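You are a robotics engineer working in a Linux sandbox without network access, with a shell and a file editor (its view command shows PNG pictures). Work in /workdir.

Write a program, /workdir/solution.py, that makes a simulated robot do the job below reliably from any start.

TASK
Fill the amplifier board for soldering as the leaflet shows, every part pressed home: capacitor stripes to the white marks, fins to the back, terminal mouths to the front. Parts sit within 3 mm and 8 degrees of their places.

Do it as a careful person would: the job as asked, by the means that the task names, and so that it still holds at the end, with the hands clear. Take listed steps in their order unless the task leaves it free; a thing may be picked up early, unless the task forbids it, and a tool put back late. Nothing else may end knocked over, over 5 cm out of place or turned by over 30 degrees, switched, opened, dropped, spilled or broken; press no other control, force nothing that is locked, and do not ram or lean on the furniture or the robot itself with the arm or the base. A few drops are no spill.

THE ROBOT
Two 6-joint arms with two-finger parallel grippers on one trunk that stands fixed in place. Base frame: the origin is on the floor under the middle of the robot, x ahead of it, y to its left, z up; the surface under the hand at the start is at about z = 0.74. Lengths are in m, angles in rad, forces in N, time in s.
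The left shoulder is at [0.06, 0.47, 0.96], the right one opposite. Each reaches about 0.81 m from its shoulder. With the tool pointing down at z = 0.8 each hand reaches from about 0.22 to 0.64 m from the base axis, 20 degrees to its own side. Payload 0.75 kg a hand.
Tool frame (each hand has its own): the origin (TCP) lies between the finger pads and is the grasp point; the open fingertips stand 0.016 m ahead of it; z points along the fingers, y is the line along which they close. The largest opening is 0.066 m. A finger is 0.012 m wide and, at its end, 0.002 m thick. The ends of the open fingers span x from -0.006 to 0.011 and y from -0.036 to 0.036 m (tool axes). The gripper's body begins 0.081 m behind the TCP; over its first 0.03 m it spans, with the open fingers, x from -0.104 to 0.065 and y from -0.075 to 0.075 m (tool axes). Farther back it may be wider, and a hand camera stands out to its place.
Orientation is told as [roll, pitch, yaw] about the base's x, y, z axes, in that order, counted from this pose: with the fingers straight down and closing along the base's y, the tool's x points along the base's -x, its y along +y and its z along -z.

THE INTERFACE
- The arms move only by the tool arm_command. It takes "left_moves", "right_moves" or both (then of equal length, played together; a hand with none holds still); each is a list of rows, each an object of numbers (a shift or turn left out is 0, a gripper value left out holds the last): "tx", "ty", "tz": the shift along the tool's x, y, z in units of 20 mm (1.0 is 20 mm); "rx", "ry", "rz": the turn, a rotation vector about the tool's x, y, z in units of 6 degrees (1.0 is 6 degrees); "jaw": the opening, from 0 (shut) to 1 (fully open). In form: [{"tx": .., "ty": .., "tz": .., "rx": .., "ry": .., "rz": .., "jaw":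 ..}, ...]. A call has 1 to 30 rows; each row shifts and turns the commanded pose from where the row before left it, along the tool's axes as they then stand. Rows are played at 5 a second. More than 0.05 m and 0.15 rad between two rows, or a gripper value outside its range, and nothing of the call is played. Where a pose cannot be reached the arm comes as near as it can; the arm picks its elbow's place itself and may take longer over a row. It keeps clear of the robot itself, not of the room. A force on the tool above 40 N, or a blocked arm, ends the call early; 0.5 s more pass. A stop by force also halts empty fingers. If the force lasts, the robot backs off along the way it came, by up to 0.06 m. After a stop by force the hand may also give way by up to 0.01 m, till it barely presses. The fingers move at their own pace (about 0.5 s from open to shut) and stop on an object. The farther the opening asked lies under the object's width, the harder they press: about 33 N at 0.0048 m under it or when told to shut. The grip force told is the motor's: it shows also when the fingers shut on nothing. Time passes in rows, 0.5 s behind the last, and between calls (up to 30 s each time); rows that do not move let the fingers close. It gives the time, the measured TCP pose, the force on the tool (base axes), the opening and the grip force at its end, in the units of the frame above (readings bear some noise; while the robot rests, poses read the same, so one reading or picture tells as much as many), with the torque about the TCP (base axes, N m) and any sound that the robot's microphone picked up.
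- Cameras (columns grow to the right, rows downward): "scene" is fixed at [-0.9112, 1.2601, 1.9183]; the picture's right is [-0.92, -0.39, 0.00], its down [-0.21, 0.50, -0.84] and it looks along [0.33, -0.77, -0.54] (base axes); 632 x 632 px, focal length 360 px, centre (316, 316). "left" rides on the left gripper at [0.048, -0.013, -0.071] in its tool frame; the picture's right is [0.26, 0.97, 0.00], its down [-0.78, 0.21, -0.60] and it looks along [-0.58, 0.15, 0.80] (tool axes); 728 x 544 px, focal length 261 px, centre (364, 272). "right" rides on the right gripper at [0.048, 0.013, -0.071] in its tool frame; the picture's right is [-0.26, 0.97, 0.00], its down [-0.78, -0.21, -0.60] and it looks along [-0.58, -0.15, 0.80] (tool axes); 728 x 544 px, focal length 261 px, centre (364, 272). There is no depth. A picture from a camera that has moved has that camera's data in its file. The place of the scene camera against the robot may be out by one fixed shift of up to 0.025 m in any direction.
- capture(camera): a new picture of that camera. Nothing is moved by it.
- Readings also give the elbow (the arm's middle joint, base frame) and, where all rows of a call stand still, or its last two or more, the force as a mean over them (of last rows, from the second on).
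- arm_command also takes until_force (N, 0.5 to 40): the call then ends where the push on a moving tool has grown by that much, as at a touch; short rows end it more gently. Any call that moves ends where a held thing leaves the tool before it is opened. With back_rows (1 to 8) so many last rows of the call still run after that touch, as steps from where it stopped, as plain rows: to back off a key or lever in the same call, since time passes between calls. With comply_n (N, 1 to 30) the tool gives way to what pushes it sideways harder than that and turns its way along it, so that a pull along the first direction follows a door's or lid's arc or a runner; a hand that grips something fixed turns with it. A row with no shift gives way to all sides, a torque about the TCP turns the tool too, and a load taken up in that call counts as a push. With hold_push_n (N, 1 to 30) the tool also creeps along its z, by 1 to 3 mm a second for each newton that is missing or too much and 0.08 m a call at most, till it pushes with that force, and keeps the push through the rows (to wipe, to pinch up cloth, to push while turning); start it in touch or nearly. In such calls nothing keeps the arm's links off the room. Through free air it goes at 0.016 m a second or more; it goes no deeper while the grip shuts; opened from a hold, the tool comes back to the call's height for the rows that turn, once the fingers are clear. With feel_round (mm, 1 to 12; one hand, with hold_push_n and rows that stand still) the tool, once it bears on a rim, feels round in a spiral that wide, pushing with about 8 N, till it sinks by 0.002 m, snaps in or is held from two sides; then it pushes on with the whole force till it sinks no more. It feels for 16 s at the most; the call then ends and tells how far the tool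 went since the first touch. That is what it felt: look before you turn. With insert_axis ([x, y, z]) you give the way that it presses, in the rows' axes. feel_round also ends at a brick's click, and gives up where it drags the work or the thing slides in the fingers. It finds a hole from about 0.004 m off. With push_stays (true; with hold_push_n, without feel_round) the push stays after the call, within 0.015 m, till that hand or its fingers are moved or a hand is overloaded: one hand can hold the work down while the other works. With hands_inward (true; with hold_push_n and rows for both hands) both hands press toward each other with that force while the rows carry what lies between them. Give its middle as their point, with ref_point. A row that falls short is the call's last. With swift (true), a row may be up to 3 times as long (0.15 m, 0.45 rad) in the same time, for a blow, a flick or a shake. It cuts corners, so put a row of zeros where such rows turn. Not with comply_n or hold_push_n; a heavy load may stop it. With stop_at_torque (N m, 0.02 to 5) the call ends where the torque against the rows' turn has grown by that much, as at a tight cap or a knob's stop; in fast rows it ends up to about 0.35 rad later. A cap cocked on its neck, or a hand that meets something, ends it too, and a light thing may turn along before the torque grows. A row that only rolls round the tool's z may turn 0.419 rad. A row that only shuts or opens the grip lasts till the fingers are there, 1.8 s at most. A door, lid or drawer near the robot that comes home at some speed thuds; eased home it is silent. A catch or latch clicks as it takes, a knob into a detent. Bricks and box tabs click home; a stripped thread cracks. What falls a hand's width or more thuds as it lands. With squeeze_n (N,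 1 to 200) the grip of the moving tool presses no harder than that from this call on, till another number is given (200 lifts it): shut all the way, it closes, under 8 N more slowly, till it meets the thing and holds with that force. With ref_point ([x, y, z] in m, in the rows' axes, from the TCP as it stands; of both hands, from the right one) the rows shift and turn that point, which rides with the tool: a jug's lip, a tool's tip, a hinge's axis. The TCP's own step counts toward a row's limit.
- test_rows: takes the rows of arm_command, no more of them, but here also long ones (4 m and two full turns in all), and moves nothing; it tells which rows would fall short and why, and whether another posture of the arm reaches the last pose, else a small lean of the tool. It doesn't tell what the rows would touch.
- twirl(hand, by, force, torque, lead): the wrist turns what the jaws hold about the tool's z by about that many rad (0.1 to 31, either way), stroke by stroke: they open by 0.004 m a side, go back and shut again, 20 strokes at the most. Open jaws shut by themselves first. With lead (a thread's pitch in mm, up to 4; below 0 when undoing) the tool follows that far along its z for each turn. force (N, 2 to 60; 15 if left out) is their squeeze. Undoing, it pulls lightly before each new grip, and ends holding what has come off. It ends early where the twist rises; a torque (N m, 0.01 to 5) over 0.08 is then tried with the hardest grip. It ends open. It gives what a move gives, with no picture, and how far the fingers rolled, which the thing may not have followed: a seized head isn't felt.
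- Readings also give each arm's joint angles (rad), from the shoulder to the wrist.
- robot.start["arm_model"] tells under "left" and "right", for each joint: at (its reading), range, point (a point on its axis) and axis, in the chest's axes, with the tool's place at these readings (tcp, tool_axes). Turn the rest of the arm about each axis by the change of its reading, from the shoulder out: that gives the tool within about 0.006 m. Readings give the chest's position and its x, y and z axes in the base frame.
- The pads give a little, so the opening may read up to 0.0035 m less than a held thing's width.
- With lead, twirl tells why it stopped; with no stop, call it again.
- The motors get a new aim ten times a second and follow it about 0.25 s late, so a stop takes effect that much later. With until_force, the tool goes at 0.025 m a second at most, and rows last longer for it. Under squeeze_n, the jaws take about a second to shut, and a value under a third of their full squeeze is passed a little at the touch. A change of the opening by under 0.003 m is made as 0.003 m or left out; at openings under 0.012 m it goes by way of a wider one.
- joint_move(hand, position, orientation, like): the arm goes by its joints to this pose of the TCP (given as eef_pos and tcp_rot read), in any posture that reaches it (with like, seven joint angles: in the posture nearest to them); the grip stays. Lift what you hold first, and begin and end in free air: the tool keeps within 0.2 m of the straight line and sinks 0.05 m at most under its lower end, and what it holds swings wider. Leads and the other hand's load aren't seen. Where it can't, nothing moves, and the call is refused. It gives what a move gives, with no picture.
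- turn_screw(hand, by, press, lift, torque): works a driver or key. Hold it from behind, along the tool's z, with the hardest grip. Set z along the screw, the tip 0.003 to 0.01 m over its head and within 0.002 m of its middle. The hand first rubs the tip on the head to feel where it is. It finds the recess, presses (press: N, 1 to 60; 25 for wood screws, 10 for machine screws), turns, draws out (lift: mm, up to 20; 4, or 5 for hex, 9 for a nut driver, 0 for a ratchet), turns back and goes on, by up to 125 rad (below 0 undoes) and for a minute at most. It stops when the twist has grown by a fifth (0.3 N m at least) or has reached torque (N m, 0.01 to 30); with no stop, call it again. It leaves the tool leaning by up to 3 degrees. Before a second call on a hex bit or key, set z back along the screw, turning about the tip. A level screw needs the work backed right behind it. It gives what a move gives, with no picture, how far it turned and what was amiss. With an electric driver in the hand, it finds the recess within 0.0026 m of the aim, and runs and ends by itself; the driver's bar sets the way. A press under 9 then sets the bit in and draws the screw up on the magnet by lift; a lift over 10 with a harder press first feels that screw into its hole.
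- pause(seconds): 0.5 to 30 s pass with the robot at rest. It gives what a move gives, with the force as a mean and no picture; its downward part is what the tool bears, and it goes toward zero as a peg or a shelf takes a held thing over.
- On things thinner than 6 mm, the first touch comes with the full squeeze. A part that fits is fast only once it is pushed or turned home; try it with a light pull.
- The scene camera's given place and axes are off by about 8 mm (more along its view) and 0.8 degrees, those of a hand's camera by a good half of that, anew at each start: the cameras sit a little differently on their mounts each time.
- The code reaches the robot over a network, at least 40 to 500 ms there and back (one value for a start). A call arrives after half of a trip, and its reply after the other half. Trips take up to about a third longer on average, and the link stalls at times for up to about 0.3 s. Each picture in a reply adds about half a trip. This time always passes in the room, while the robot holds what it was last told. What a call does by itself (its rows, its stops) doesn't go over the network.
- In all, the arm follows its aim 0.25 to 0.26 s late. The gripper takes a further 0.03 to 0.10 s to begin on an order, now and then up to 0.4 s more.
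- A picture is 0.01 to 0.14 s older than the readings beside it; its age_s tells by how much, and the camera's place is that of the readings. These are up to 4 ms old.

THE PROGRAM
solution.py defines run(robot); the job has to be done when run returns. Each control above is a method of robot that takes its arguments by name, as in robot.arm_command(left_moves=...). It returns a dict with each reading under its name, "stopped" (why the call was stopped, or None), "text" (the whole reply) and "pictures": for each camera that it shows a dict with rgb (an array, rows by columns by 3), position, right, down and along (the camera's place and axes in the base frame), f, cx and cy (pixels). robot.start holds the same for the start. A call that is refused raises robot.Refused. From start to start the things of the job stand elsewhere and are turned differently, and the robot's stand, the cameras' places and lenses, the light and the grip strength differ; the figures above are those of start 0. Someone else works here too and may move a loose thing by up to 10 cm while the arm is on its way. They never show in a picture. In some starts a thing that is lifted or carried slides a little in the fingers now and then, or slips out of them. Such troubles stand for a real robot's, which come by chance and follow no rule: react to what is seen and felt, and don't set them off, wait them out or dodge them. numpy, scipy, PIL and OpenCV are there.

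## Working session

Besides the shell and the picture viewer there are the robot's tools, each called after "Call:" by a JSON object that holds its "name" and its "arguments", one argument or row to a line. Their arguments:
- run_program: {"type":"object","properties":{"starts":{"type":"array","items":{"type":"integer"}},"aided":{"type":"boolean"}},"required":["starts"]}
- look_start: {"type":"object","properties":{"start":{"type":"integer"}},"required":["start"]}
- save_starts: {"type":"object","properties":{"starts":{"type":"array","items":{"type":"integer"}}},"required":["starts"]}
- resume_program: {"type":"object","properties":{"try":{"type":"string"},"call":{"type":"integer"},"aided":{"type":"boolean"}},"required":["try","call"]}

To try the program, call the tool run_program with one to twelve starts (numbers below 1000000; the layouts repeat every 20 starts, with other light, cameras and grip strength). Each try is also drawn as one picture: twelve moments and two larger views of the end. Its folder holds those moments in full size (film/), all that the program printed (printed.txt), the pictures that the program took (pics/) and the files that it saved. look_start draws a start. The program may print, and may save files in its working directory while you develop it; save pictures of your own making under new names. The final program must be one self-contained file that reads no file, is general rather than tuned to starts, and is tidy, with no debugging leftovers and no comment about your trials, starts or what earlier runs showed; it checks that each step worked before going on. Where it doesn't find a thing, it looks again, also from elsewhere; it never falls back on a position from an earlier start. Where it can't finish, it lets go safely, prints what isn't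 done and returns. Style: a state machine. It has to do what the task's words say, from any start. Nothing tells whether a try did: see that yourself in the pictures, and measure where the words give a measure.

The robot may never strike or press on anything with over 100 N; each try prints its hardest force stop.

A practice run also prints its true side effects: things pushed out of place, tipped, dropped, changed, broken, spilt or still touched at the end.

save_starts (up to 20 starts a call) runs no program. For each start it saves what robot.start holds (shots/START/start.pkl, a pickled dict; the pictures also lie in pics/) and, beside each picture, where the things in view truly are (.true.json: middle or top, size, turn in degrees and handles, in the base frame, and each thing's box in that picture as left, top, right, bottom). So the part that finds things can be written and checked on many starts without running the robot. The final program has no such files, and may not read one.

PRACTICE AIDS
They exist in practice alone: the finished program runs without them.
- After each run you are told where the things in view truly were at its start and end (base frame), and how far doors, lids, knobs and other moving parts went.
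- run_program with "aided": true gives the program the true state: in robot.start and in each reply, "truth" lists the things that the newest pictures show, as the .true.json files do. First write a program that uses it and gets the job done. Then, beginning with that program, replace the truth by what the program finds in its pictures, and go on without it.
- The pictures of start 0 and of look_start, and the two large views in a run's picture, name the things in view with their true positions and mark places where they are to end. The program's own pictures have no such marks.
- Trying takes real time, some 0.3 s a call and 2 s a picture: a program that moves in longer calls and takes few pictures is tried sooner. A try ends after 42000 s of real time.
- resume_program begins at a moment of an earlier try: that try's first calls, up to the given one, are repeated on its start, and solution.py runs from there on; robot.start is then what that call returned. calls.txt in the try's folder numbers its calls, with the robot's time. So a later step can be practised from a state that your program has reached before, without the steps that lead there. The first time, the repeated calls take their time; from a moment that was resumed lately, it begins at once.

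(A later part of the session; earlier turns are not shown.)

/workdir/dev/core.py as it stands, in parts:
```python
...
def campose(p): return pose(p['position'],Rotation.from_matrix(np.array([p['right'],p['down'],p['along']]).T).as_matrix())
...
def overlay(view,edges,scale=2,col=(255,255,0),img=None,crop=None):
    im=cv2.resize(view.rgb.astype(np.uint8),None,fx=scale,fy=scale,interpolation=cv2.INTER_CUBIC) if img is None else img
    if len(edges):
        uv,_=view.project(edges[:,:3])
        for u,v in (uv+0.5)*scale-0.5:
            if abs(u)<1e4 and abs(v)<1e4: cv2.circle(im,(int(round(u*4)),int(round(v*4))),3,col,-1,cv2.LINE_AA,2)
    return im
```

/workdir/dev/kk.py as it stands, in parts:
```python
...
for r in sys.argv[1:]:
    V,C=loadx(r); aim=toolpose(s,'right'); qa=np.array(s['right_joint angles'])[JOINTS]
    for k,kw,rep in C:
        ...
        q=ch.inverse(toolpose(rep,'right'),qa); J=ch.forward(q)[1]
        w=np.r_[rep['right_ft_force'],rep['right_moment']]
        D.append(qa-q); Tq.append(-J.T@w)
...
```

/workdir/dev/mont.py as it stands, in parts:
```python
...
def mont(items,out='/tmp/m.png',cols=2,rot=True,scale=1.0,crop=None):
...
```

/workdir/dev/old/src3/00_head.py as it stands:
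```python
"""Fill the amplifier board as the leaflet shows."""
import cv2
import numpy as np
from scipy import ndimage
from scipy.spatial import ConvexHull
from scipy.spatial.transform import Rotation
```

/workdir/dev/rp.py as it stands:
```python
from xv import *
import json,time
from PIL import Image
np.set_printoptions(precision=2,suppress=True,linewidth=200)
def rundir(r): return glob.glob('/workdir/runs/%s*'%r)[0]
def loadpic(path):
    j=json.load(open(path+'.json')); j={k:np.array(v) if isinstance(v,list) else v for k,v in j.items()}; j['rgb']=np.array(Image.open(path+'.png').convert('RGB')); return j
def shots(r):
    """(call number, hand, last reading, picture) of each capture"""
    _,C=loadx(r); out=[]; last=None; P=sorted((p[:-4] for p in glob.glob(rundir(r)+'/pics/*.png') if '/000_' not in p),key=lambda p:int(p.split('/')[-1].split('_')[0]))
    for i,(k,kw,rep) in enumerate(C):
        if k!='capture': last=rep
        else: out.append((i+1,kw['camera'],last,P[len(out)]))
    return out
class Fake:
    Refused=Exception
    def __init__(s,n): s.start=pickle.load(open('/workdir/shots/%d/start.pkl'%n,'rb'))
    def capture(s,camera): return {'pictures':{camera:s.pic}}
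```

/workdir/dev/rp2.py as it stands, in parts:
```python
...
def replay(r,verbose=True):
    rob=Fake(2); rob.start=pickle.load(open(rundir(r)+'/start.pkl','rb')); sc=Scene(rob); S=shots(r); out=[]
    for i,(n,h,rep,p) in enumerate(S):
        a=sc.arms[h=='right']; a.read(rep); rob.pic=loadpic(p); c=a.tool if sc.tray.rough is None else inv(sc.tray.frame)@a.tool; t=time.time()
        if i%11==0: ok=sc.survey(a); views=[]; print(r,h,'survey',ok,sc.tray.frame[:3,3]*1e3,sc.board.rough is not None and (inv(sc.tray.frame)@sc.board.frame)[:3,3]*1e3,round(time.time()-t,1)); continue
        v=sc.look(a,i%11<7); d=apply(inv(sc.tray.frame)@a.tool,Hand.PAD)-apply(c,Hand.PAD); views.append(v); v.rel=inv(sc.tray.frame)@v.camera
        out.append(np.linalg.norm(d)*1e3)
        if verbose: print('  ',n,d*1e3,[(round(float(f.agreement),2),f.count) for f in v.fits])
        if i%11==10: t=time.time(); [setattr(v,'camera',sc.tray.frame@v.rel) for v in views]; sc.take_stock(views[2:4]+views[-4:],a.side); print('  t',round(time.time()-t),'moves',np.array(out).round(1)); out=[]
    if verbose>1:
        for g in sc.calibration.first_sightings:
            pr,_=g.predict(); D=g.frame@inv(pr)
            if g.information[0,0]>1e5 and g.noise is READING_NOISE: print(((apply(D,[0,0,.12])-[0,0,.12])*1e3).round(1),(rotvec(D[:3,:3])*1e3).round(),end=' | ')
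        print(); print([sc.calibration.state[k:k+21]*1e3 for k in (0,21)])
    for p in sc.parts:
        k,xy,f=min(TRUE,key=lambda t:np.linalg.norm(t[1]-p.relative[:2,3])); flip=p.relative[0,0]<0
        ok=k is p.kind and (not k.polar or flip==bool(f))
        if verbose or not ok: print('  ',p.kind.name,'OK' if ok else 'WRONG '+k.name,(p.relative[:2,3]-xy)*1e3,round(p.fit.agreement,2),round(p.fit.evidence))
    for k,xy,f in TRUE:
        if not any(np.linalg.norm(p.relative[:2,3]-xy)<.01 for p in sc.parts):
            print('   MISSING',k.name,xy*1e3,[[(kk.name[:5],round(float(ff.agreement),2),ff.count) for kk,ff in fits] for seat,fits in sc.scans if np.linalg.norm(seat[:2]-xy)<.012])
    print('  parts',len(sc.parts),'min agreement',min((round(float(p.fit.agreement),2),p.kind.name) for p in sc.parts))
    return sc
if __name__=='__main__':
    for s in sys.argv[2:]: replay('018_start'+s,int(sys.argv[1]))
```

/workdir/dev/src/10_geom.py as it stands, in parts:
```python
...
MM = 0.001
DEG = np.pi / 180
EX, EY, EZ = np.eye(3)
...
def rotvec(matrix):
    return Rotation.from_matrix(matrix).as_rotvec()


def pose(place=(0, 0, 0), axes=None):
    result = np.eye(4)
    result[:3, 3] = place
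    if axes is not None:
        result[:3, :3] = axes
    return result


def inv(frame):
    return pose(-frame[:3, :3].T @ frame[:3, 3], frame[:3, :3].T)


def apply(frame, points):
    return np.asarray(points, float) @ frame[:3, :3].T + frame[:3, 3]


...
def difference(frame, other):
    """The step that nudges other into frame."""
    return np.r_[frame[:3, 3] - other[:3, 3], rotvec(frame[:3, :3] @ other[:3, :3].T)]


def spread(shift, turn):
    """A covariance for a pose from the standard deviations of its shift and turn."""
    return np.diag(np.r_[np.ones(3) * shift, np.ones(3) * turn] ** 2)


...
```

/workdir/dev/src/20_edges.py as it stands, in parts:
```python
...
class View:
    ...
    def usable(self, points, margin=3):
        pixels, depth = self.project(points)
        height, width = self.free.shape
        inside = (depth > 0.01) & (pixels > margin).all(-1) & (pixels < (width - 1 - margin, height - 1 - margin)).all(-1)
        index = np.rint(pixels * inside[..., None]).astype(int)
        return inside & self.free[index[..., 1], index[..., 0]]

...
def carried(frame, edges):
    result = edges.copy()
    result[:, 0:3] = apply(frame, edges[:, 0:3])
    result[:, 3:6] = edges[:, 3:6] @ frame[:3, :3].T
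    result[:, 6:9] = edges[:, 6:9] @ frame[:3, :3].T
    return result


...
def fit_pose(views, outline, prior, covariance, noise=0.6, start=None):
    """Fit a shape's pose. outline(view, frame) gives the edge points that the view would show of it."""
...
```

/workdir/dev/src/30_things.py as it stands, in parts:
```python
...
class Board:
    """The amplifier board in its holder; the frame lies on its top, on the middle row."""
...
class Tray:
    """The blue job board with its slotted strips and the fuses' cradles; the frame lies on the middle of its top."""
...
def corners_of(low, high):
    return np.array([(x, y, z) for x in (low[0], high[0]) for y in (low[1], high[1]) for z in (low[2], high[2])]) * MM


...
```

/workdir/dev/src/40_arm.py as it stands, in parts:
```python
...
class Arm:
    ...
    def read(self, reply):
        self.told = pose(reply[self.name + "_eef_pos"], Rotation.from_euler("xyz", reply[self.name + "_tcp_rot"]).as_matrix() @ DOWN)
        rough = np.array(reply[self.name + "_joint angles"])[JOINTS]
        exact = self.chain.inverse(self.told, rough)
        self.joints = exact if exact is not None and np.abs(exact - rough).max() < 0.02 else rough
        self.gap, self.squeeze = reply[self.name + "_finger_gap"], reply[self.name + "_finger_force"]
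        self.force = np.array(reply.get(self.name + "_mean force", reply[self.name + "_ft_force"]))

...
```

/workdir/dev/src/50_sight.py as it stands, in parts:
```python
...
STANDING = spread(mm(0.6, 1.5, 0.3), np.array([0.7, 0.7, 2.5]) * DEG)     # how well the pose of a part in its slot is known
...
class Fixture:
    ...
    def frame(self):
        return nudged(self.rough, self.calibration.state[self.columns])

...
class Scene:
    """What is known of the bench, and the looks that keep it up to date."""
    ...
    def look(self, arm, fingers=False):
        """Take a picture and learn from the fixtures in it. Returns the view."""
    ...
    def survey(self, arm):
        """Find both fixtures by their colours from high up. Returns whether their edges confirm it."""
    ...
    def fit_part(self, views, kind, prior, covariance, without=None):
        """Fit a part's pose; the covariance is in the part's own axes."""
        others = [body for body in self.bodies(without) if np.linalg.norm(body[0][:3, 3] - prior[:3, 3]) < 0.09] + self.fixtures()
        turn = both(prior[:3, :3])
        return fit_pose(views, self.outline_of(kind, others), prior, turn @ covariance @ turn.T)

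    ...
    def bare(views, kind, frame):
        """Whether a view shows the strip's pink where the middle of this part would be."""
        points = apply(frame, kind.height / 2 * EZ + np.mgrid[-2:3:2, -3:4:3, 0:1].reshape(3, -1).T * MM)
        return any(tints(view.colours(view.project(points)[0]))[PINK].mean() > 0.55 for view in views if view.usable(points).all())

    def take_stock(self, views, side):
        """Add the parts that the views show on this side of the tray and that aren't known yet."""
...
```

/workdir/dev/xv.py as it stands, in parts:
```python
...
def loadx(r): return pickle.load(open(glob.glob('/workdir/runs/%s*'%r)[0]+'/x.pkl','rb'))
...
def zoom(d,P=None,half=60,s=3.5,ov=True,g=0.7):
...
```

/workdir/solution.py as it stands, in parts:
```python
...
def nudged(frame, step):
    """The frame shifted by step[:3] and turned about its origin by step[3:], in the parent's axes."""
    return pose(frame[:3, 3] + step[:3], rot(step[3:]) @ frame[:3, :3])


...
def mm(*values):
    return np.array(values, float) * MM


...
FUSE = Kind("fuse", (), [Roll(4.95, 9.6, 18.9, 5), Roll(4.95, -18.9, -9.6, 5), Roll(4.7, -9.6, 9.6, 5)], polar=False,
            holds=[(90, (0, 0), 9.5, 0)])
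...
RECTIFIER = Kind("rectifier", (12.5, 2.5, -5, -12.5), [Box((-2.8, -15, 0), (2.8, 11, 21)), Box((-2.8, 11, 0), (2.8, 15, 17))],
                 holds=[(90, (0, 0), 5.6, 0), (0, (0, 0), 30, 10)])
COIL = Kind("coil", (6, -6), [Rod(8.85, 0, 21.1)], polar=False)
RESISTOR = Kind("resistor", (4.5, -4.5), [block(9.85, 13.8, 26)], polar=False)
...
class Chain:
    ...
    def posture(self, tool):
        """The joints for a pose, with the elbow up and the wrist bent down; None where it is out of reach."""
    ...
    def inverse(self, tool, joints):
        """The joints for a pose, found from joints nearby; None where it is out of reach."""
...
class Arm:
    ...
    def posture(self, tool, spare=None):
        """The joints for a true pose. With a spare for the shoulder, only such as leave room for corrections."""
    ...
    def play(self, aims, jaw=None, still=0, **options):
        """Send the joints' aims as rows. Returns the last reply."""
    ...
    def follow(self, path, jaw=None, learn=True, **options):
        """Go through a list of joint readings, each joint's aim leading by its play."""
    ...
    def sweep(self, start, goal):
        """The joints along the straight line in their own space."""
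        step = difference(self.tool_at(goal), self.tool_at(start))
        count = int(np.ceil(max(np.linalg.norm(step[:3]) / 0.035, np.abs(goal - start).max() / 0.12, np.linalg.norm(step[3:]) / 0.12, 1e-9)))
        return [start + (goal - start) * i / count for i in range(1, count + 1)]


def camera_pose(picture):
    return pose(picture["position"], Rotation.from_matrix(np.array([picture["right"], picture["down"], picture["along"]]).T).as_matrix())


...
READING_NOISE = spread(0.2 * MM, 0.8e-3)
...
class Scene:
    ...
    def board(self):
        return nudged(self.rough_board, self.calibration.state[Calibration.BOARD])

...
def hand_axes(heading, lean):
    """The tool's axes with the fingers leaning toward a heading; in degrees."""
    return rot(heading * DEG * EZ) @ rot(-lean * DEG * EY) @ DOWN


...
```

```bash
cd /workdir/dev && sed -i 's/return any(tints(view.colours(view.project(points)\[0\]))\[PINK\].mean() > 0.55 for view in views if/return all(tints(view.colours(view.project(points)[0]))[PINK].mean() > 0.55 for view in views if/; s/Whether a view shows the strip/Whether all views show the strip/' src/50_sight.py && cat > t2.py <<'E'
from rp2 import *
src=open('rp2.py').read().replace("    return sc\n","    return sc,allv\n").replace("v.rel=inv","allv.append(v); v.rel=inv").replace("sc.take_stock(views[2:4]+views[-4:],a.side)","0").split("    for p in sc.parts")[0]+"    return sc,allv\n"; allv=[]; exec(src)
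it=[]
sc,views=replay('018_start'+sys.argv[1],0)
for v in views: v.camera=sc.tray.frame@v.rel
for k,xy in ((COIL,(0,-210)),(RECTIFIER,(-75,350)),(RESISTOR,(0,280)),(FUSE,(-105.8,-45))):
    F=sc.tray.frame@pose(mm(*xy,6.4 if k is FUSE else 12.5)); c=apply(F,EZ*k.height/2)
    vs=sorted((v for v in views if v.usable(apply(F,corners_of((-8,-15,0),(8,15,25)))).mean()>.7),key=lambda v:np.linalg.norm(v.camera[:3,3]-apply(F,mm(-70,0,90))))[:3]
    for v in vs:
        f=sc.fit_part([v],k,F,STANDING); d=dict(rgb=v.rgb.astype(np.uint8),f=v.f,camera=v.camera,parts=[(k.name,f.frame,0)])
        it+=[('%.2f'%f.agreement,zoom(d,c,half=40,s=3,ov=o)) for o in (0,1)]
mont(it,cols=6,rot=False)
E
python3 t2.py 106 >/dev/null
```

```text
(no output)
```

View /tmp/m.png

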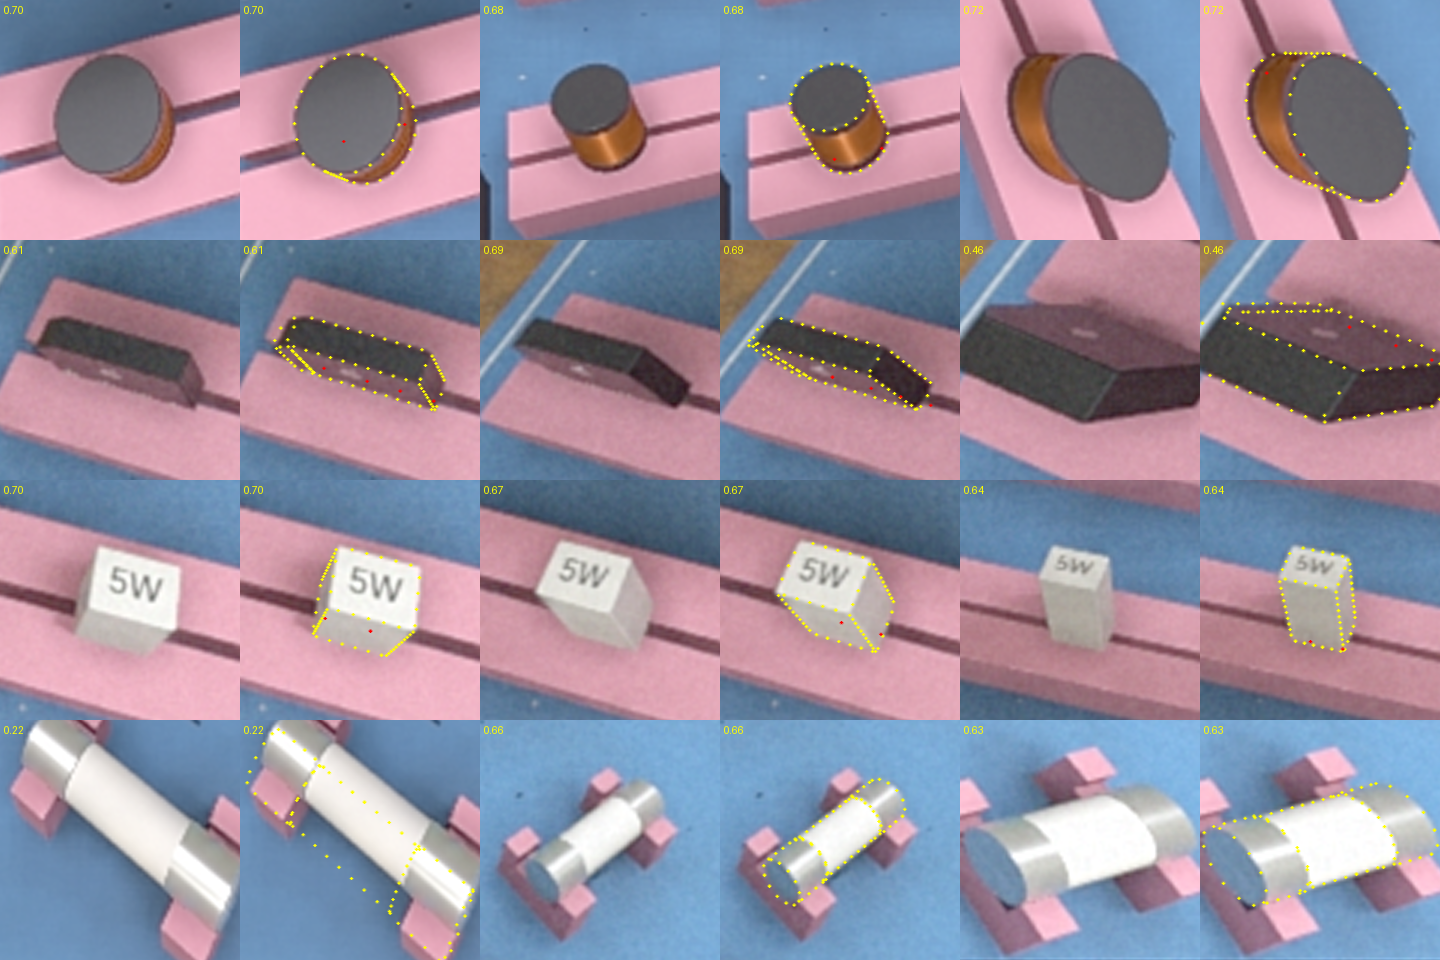

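```bash
cd /workdir/dev && cat > t3.py <<'E'
from rp import *
for s in range(100,108):
  r='018_start%d'%s; rob=Fake(2); rob.start=pickle.load(open(rundir(r)+'/start.pkl','rb')); sc=Scene(rob); o=[]; ag=[]
  for n,h,rep,p in shots(r):
    a=sc.arms[h=='right']; a.read(rep); j=json.load(open(p+'.json')); d=difference(campose(j)@inv(a.told_mount),a.told); o.append(np.linalg.norm(d[:3])*1e3); ag.append(j['age_s'])
  print(s,np.array(o).round(1),max(ag))
_,C=loadx('018_start106'); print(C[3][2]); 
for i in range(30,37): print(i+1,C[i][0],len(C[i][1].get('right_moves',[])),C[i][2].get('t'),[l for l in C[i][2]['text'].split('\n') if not l.startswith(('left','right','chest','t:'))])
E
python3 t3.py; python3 rp2.py 1 106 | sed -n 13,19p
```

```text
100 [0.8 0.5 0.6 1.  0.4 0.3 0.3 0.2 0.2 0.6 0.2 0.8 0.8 0.3 1.  0.4 0.4 0.3 0.6 0.2 0.6 0.5] 0.05
101 [0.9 0.9 0.6 1.1 1.2 0.2 1.  0.5 0.3 0.7 0.6 0.7 0.7 0.8 0.9 0.4 0.2 0.1 0.2 0.3 1.  0.6] 0.048
102 [1.2 1.5 1.1 0.8 1.5 0.3 0.2 0.4 0.4 0.5 0.6 0.7 1.1 1.1 1.2 1.1 0.8 0.2 0.3 0.5 0.5 0.9] 0.055
103 [0.4 0.4 0.3 1.  0.8 0.4 0.5 0.5 0.4 0.7 0.5 0.9 0.5 0.3 0.5 0.7 0.4 0.2 0.2 0.6 0.4 0.4] 0.13
104 [0.5 0.9 0.6 0.7 1.  0.4 0.5 0.4 0.4 0.8 0.4 0.7 0.4 0.7 0.8 1.1 0.7 0.6 0.2 0.6 0.6 0.6] 0.046
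105 [0.9 0.5 0.2 0.3 0.5 0.5 0.3 0.3 0.5 0.8 0.6 0.4 0.4 0.6 0.6 0.3 0.2 0.5 0.2 0.5 0.5 0.3] 0.116
106 [0.5 1.4 0.5 0.7 1.1 0.3 0.3 0.5 0.6 0.6 0.4 0.7 0.3 0.4 0.6 1.9 0.4 0.1 0.4 0.6 0.6 0.4] 0.045
107 [0.5 0.3 1.2 0.6 1.3 0.5 0.5 0.2 0.6 0.5 0.8 0.4 0.8 0.3 1.2 0.4 0.3 0.3 0.3 1.  0.6 0.5] 0.055
{'stopped': None, 'text': 'taken', 'taken': ''}
31 capture 0 None ['taken']
32 arm_command 4 49.9 []
33 capture 0 None ['taken']
34 arm_command 4 52.1 []
35 capture 0 None ['taken']
36 arm_command 8 55.3 []
37 capture 0 None ['taken']
018_start106 right survey True [566.59   0.5  752.7 ] [ 9.18  0.1  39.69] 1.5
   29 [1.02 1.26 0.56] [(0.91, 220), (0.89, 600), (0.73, 1093)]
   31 [0.75 0.39 0.15] [(0.89, 223), (0.71, 741), (0.86, 667)]
   33 [0.39 0.78 0.78] [(0.89, 221), (0.81, 410), (0.88, 942)]
   35 [ 0.02 -0.01 -0.01] [(0.89, 221), (0.15, 315), (0.17, 999)]
   37 [-0.33 -0.45 -0.13] [(0.89, 221), (0.79, 549), (0.83, 877)]
   39 [-0.03  0.11  0.23] [(0.92, 222), (0.0, 0), (0.7, 1003)]
```

```bash
cd /workdir/dev && cat > t4.py <<'E'
from rp2 import *
src=open('rp2.py').read().replace("v.rel=inv","allv.append(v); v.rel=inv").replace("sc.take_stock(views[2:4]+views[-4:],a.side)","0").split("    for p in sc.parts")[0]+"    return sc,allv\n"; allv=[]; exec(src)
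sc,views=replay('018_start106',0)
v=views[13]; v.camera=sc.tray.frame@v.rel
e=np.vstack([carried(sc.board.frame,Board.edges),carried(sc.tray.frame,Tray.edges)]); mont([('',overlay(v,e[v.usable(e[:,:3])][::2],1.5))],cols=1)
pv=pose(v.camera[:3,3]); f=fit_pose([v],lambda v,m:(lambda r:r[v.usable(r[:,:3])])(carried(m@inv(pv),e)),pv,spread(6*MM,2*DEG)); d=difference(f.frame,pv); print(f.agreement,d*1e3)
S=shots('018_start106')
for i in (13,14,15,16): print(S[i][2]['right_joint angles'],S[i][2]['right_ft_force'],json.load(open(S[i][3]+'.json'))['age_s'])
E
python3 t4.py | tail -5
```

```text
0.7528789834180374 [  1.89   0.04   0.53   3.69 -10.92  -1.25]
[0.74, 0.627, 0.0, 1.236, -0.141, 0.932, 0.316] [5.0, 4.1, 0.2] 0.022
[0.792, 0.792, 0.0, 1.105, -0.115, 0.536, 0.112] [-5.3, -4.3, 0.4] 0.04
[0.822, 0.698, 0.0, 1.129, -0.003, 0.965, -0.101] [3.2, 4.5, -0.9] 0.041
[0.639, 0.815, 0.0, 0.867, -0.03, 1.457, -0.967] [-6.1, -3.8, -1.0] 0.041
```

View /tmp/m.png

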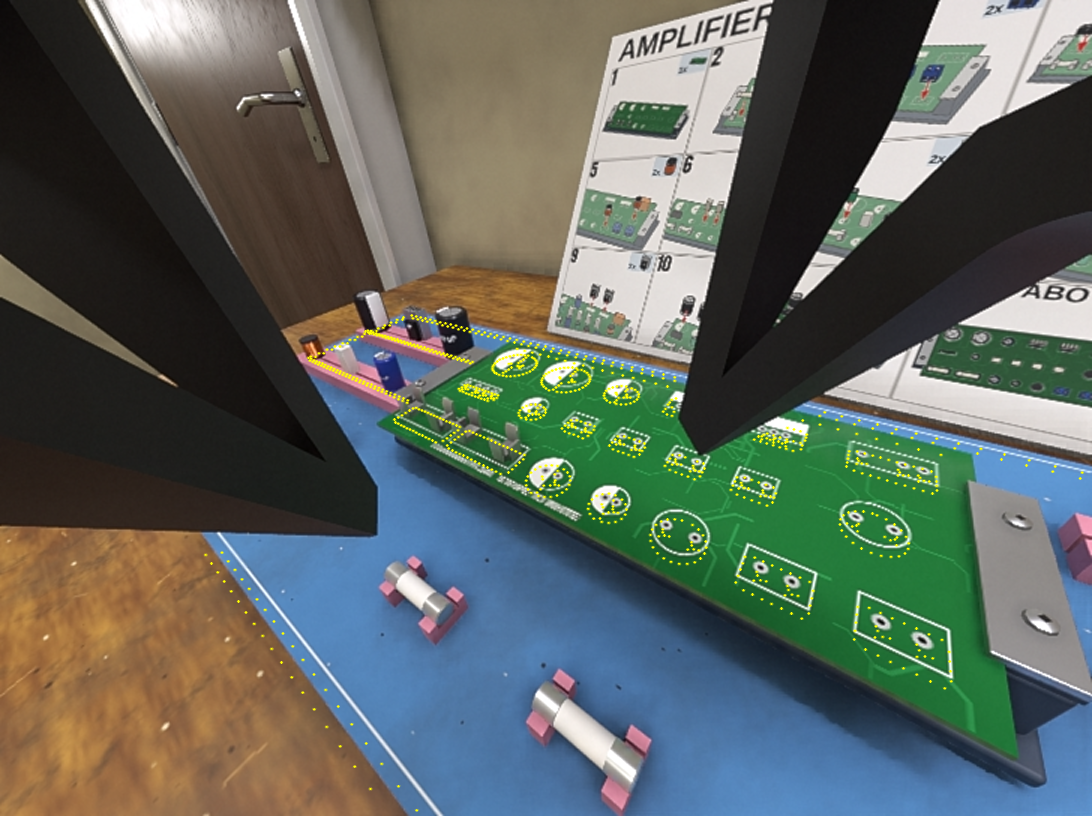

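```bash
cd /workdir/dev && cat > mk.sh <<'E'
#!/bin/bash
cd /workdir/dev; cat src/*.py "$@" > ../solution.py; cd ..; python3 -c "import solution"
E
cat > x8.py <<'E'
import time
np.set_printoptions(precision=1,suppress=True,linewidth=200)
def run(robot):
    sc=Scene(robot); a=sc.arms[1]; rng=np.random.default_rng(0)
    for i in range(10):
        T=pose((.5,-.1,.95)+rng.normal(size=3)*(.03 if i%2==0 else .003),hand_axes(40,20))
        if i%2: T=nudged(a.tool,np.r_[0,0,-.008,0,0,0])
        goal=a.posture(T); a.follow(a.sweep(a.joints,goal)); q0=a.joints; o=[]
        for k in 'ccpcpps':
            if k=='c': q=a.chain.inverse(camera_pose(robot.capture(camera='right')['pictures']['right'])@inv(a.told_mount),q0)
            elif k=='p': a.read(robot.pause(seconds=0.5)); q=a.joints
            else: a.play([],still=2); q=a.joints
            o.append(k+str(((q-q0)*1e3)[[0,1,2,4]])+(' F%.0f'%a.force[0] if k!='c' else ''))
        print(i,' '.join(o))
E
./mk.sh x8.py
```

```text
(no output)
```

Call:
{"name": "run_program", "arguments": {
  "starts": [106]
}}

```text
start 106: the program ran to its end; ended at 84 s after 80 calls; force stops 0; side effects: none; picture: runs/019_start106/film.png
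truly, at the start (base frame, m): big capacitor middle [0.64, 0.21, 0.782], turned -90.0 degrees; big capacitor middle [0.64, 0.35, 0.782], turned 90.0 degrees; medium capacitor middle [0.565, 0.21, 0.777], turned -90.0 degrees; medium capacitor middle [0.64, -0.35, 0.777], turned -90.0 degrees; slim capacitor middle [0.49, 0.28, 0.773], turned 90.0 degrees; slim capacitor middle [0.49, -0.35, 0.773], turned -90.0 degrees; cement resistor middle [0.49, 0.21, 0.774], turned -90.0 degrees; cement resistor middle [0.565, 0.28, 0.774], turned -90.0 degrees; cement resistor middle [0.49, -0.28, 0.774], turned -90.0 degrees; cement resistor middle [0.565, -0.35, 0.774], turned -90.0 degrees; copper coil middle [0.565, 0.35, 0.772], turned -90.0 degrees; copper coil middle [0.565, -0.21, 0.772], turned -90.0 degrees; finned transistor middle [0.645, 0.28, 0.777], turned -90.0 degrees; finned transistor middle [0.645, -0.21, 0.777], turned -90.0 degrees; speaker relay middle [0.64, -0.28, 0.774], turned 90.0 degrees; terminal block middle [0.49, -0.21, 0.771], turned -90.0 degrees
truly, at the end (base frame, m): big capacitor middle [0.64, 0.21, 0.782], turned -90.0 degrees; big capacitor middle [0.64, 0.35, 0.782], turned 90.0 degrees; medium capacitor middle [0.565, 0.21, 0.777], turned -90.0 degrees; medium capacitor middle [0.64, -0.35, 0.777], turned -90.0 degrees; slim capacitor middle [0.49, 0.28, 0.773], turned 90.0 degrees; cement resistor middle [0.49, 0.21, 0.774], turned -90.0 degrees; cement resistor middle [0.565, 0.28, 0.774], turned -90.0 degrees; cement resistor middle [0.49, -0.28, 0.774], turned -90.0 degrees; copper coil middle [0.565, 0.35, 0.772], turned -90.0 degrees; copper coil middle [0.565, -0.21, 0.772], turned -90.0 degrees; finned transistor middle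 [0.645, 0.28, 0.777], turned -90.0 degrees; finned transistor middle [0.645, -0.21, 0.777], turned -90.0 degrees; speaker relay middle [0.64, -0.28, 0.774], turned 90.0 degrees; terminal block middle [0.49, -0.21, 0.771], turned -90.0 degrees; cartridge fuse middle [0.459, 0.045, 0.764], turned -90.0 degrees; cartridge fuse middle [0.459, -0.045, 0.764], turned -90.0 degrees
0 c[-0.1  1.4 -3.2  1.3] c[-0.1  1.4 -3.2  1.3] p[ 0.3  1.7 -3.4  0.7] F-5 c[-0.1  1.3 -3.1  1.2] p[ 0.3  1.7 -3.4  0.7] F-5 p[ 0.3  1.7 -3.4  0.7] F-4 s[ 0.3  1.7 -3.4  0.7] F-4
1 c[-0.8 -0.6  2.3 -1.3] c[-0.8 -0.6  2.3 -1.3] p[-0.2  0.1  1.5 -1.6] F1 c[-0.8 -0.5  2.2 -1.3] p[-0.2  0.1  1.5 -1.6] F1 p[-0.2  0.1  1.5 -1.6] F1 s[-0.2  0.1  1.5 -1.6] F1
2 c[ 1.8  4.6 -9.6  7.4] c[ 1.7  4.2 -8.9  7.1] p[ 2.   1.9 -4.4  3.5] F-6 c[ 1.8  4.6 -9.6  7.4] p[ 2.   1.9 -4.4  3.5] F-6 p[ 2.   1.9 -4.4  3.5] F-6 s[ 2.   1.9 -4.4  3.5] F-6
3 c[-0.3 -0.6  0.8  0.6] c[-0.3 -0.6  0.8  0.6] p[-0.1 -0.3  1.2 -0.9] F-1 c[-0.3 -0.6  0.8  0.6] p[-0.1 -0.3  1.2 -0.9] F-0 p[-0.1 -0.3  1.2 -0.9] F-0 s[-0.1 -0.3  1.2 -0.9] F-1
4 c[-0.6 -2.5  4.4 -3.7] c[-0.6 -2.5  4.4 -3.7] p[-0.2 -1.8  3.  -3.3] F4 c[-0.6 -2.5  4.4 -3.7] p[-0.2 -1.8  3.  -3.3] F4 p[-0.2 -1.8  3.  -3.3] F4 s[-0.2 -1.8  3.  -3.3] F4
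5 c[-0.3  1.3 -0.5  0.2] c[-0.3  1.3 -0.5  0.2] p[-0.   0.5  0.6 -1.1] F1 c[-0.3  1.3 -0.5  0.2] p[-0.   0.5  0.6 -1.1] F1 p[-0.   0.5  0.6 -1.1] F1 s[-0.   0.7  0.7 -1.4] F1
6 c[-0.5 -1.6  0.3  0.5] c[-0.5 -1.6  0.3  0.5] p[-0.4  0.1 -2.6  2.4] F-5 c[-0.5 -1.6  0.3  0.5] p[-0.4  0.1 -2.6  2.4] F-6 p[-0.4  0.1 -2.6  2.4] F-6 s[-0.4  0.1 -2.6  2.4] F-5
7 c[0.5 0.8 0.3 0.8] c[0.5 0.8 0.3 0.8] p[ 0.1  0.5  1.7 -0.2] F2 c[0.5 0.8 0.3 0.8] p[ 0.1  0.5  1.7 -0.2] F2 p[ 0.1  0.5  1.7 -0.2] F2 s[ 0.1  0.5  1.7 -0.2] F1
8 c[-0.2 -0.3  0.7  0.4] c[-0.2 -0.3  0.7  0.4] p[-0.6 -0.1  1.2 -1. ] F6 c[-0.2 -0.3  0.7  0.4] p[-0.6 -0.1  1.2 -1. ] F6 p[-0.6 -0.1  1.2 -1. ] F6 s[-0.6 -0.1  1.2 -1. ] F6
9 c[-0.8  0.8 -1.8  1.5] c[-0.8  0.9 -1.5  1.2] p[ 0.1  0.4 -0.  -0.4] F1 c[-0.8  0.9 -1.5  1.2] p[ 0.1  0.4 -0.  -0.4] F1 p[ 0.1  0.4 -0.  -0.4] F1 s[ 0.1  0.4 -0.  -0.4] F1
```

```bash
cd /workdir/dev && cat > t5.py <<'E'
from rp import *
for mode in (0,1):
  R=[]
  for s in (100,102,103,106):
    r='018_start%d'%s; rob=Fake(2); rob.start=pickle.load(open(rundir(r)+'/start.pkl','rb')); sc=Scene(rob); S=shots(r)
    for i,(n,h,rep,p) in enumerate(S):
        a=sc.arms[h=='right']; a.read(rep); rob.pic=loadpic(p)
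        if mode: a.joints=a.chain.inverse(campose(rob.pic)@inv(a.told_mount),a.joints)
        sc.survey(a) if i%11==0 else sc.look(a,i%11<7)
    for g in sc.calibration.first_sightings:
        pr,_=g.predict(); D=g.frame@inv(pr)
        if g.information[0,0]>1e7 and g.noise is READING_NOISE: R.append(np.r_[(apply(D,[0,0,.1])-[0,0,.1])*1e3,rotvec(D[:3,:3])*1e3])
  print(mode,len(R),np.std(R,0))
E
python3 t5.py
```

```text
0 143 [0.33 0.4  0.46 1.83 1.41 1.13]
1 145 [0.34 0.4  0.37 1.65 1.13 1.06]
```

```bash
cd /workdir/dev && ls -la . src && cat mk.sh && wc -l src/*.py && cat src/00_head.py src/10_geom.py
```

```text
.:
total 1552
drwxr-xr-x 4 agent agent    4096 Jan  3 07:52 .
drwxr-xr-x 7 agent agent    4096 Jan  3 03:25 ..
-rw-r--r-- 1 agent agent    3966 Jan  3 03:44 ba1.py
-rw-r--r-- 1 agent agent    1125 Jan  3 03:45 ba2.py
-rw-r--r-- 1 agent agent    1675 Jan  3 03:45 ba3.py
-rw-r--r-- 1 agent agent    1721 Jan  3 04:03 ba4.py
-rw-r--r-- 1 agent agent     566 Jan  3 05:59 cl.py
-rw-r--r-- 1 agent agent     939 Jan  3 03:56 core.py
-rw-r--r-- 1 agent agent     783 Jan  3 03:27 e1.py
-rw-r--r-- 1 agent agent    1226 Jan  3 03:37 e2.py
-rw-r--r-- 1 agent agent    1002 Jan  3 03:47 e3.py
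-rw-r--r-- 1 agent agent     891 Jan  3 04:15 e4.py
-rw-r--r-- 1 agent agent    2101 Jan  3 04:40 em1.py
-rw-r--r-- 1 agent agent    7062 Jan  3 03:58 fing.pkl
-rw-r--r-- 1 agent agent    2540 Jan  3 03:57 fing.py
-rw-r--r-- 1 agent agent    3648 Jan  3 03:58 fing2.py
-rw-r--r-- 1 agent agent    1050 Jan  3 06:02 hm.py
-rw-r--r-- 1 agent agent     888 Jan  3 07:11 id1.py
-rw-r--r-- 1 agent agent    1359 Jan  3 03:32 kin.py
-rw-r--r-- 1 agent agent    1012 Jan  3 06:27 kk.py
-rw-r--r-- 1 agent agent    2989 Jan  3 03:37 lib0.py
-rwxr-xr-x 1 agent agent     101 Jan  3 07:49 mk.sh
-rw-r--r-- 1 agent agent    1045 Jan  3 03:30 mont.py
-rw-r--r-- 1 agent agent   16772 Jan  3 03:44 obs1.pkl
-rw-r--r-- 1 agent agent   16772 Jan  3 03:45 obs2.pkl
drwxr-xr-x 3 agent agent    4096 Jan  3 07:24 old
-rw-r--r-- 1 agent agent    1519 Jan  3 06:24 pa.py
-rw-r--r-- 1 agent agent 1272204 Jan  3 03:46 pcb_ortho.png
-rw-r--r-- 1 agent agent    1527 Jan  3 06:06 pl1.py
-rw-r--r-- 1 agent agent    1350 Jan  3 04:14 plot.py
-rw-r--r-- 1 agent agent    4719 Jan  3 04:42 pm0.py
-rw-r--r-- 1 agent agent    3995 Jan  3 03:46 poses1.pkl
-rw-r--r-- 1 agent agent    1445 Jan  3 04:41 pv.py
-rw-r--r-- 1 agent agent     952 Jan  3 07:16 rp.py
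-rw-r--r-- 1 agent agent     780 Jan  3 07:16 rp1.py
-rw-r--r-- 1 agent agent    2343 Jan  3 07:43 rp2.py
drwxr-xr-x 2 agent agent    4096 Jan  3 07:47 src
-rw-r--r-- 1 agent agent     877 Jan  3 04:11 st1.py
-rw-r--r-- 1 agent agent     827 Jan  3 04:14 st2.py
-rw-r--r-- 1 agent agent     868 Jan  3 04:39 st3.py
-rw-r--r-- 1 agent agent     754 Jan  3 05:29 st4.py
-rw-r--r-- 1 agent agent     516 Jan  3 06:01 st5.py
-rw-r--r-- 1 agent agent     588 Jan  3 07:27 t1.py
-rw-r--r-- 1 agent agent     966 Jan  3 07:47 t2.py
-rw-r--r-- 1 agent agent     640 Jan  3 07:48 t3.py
-rw-r--r-- 1 agent agent     785 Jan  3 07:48 t4.py
-rw-r--r-- 1 agent agent     694 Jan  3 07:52 t5.py
-rw-r--r-- 1 agent agent     742 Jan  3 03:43 vis0.py
-rw-r--r-- 1 agent agent   18284 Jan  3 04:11 wm.pkl
-rw-r--r-- 1 agent agent    5366 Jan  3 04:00 wm0.py
-rw-r--r-- 1 agent agent    1528 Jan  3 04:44 x1.py
-rw-r--r-- 1 agent agent    1272 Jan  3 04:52 x2.py
-rw-r--r-- 1 agent agent    1343 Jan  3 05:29 x3.py
-rw-r--r-- 1 agent agent    1238 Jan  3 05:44 x4.py
-rw-r--r-- 1 agent agent     306 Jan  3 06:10 x5.py
-rw-r--r-- 1 agent agent    5768 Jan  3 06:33 x5lib.py
-rw-r--r-- 1 agent agent     957 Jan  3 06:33 x6.py
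-rw-r--r-- 1 agent agent     671 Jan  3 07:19 x7.py
-rw-r--r-- 1 agent agent     799 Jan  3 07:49 x8.py
-rw-r--r-- 1 agent agent    5161 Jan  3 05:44 xlib.py
-rw-r--r-- 1 agent agent    1377 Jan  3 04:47 xv.py

src:
total 80
drwxr-xr-x 2 agent agent  4096 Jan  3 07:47 .
drwxr-xr-x 4 agent agent  4096 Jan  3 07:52 ..
-rw-r--r-- 1 agent agent   223 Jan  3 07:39 00_head.py
-rw-r--r-- 1 agent agent  1282 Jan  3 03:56 10_geom.py
-rw-r--r-- 1 agent agent 14731 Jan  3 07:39 20_edges.py
-rw-r--r-- 1 agent agent 11157 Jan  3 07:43 30_things.py
-rw-r--r-- 1 agent agent 15145 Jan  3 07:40 40_arm.py
-rw-r--r-- 1 agent agent 12473 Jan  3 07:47 50_sight.py
-rw-r--r-- 1 agent agent  3134 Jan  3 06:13 60_grips.py
#!/bin/bash
cd /workdir/dev; cat src/*.py "$@" > ../solution.py; cd ..; python3 -c "import solution"
    9 src/00_head.py
   50 src/10_geom.py
  289 src/20_edges.py
  196 src/30_things.py
  298 src/40_arm.py
  228 src/50_sight.py
   72 src/60_grips.py
 1142 total
"""Fill the amplifier board as the leaflet shows."""
from functools import partial

import cv2
import numpy as np
from scipy import ndimage
from scipy.spatial import ConvexHull
from scipy.spatial.transform import Rotation

# ---------------------------------------------------------------- geometry

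MM = 0.001
DEG = np.pi / 180
EX, EY, EZ = np.eye(3)


def rot(vector):
    return cv2.Rodrigues(np.asarray(vector, float))[0]


def rotvec(matrix):
    return Rotation.from_matrix(matrix).as_rotvec()


def pose(place=(0, 0, 0), axes=None):
    result = np.eye(4)
    result[:3, 3] = place
    if axes is not None:
        result[:3, :3] = axes
    return result


def inv(frame):
    return pose(-frame[:3, :3].T @ frame[:3, 3], frame[:3, :3].T)


def apply(frame, points):
    return np.asarray(points, float) @ frame[:3, :3].T + frame[:3, 3]


def nudged(frame, step):
    """The frame shifted by step[:3] and turned about its origin by step[3:], in the parent's axes."""
    return pose(frame[:3, 3] + step[:3], rot(step[3:]) @ frame[:3, :3])


def difference(frame, other):
    """The step that nudges other into frame."""
    return np.r_[frame[:3, 3] - other[:3, 3], rotvec(frame[:3, :3] @ other[:3, :3].T)]


def spread(shift, turn):
    """A covariance for a pose from the standard deviations of its shift and turn."""
    return np.diag(np.r_[np.ones(3) * shift, np.ones(3) * turn] ** 2)


def unit(vector):
    return vector / np.maximum(np.linalg.norm(vector, axis=-1, keepdims=True), 1e-12)
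```

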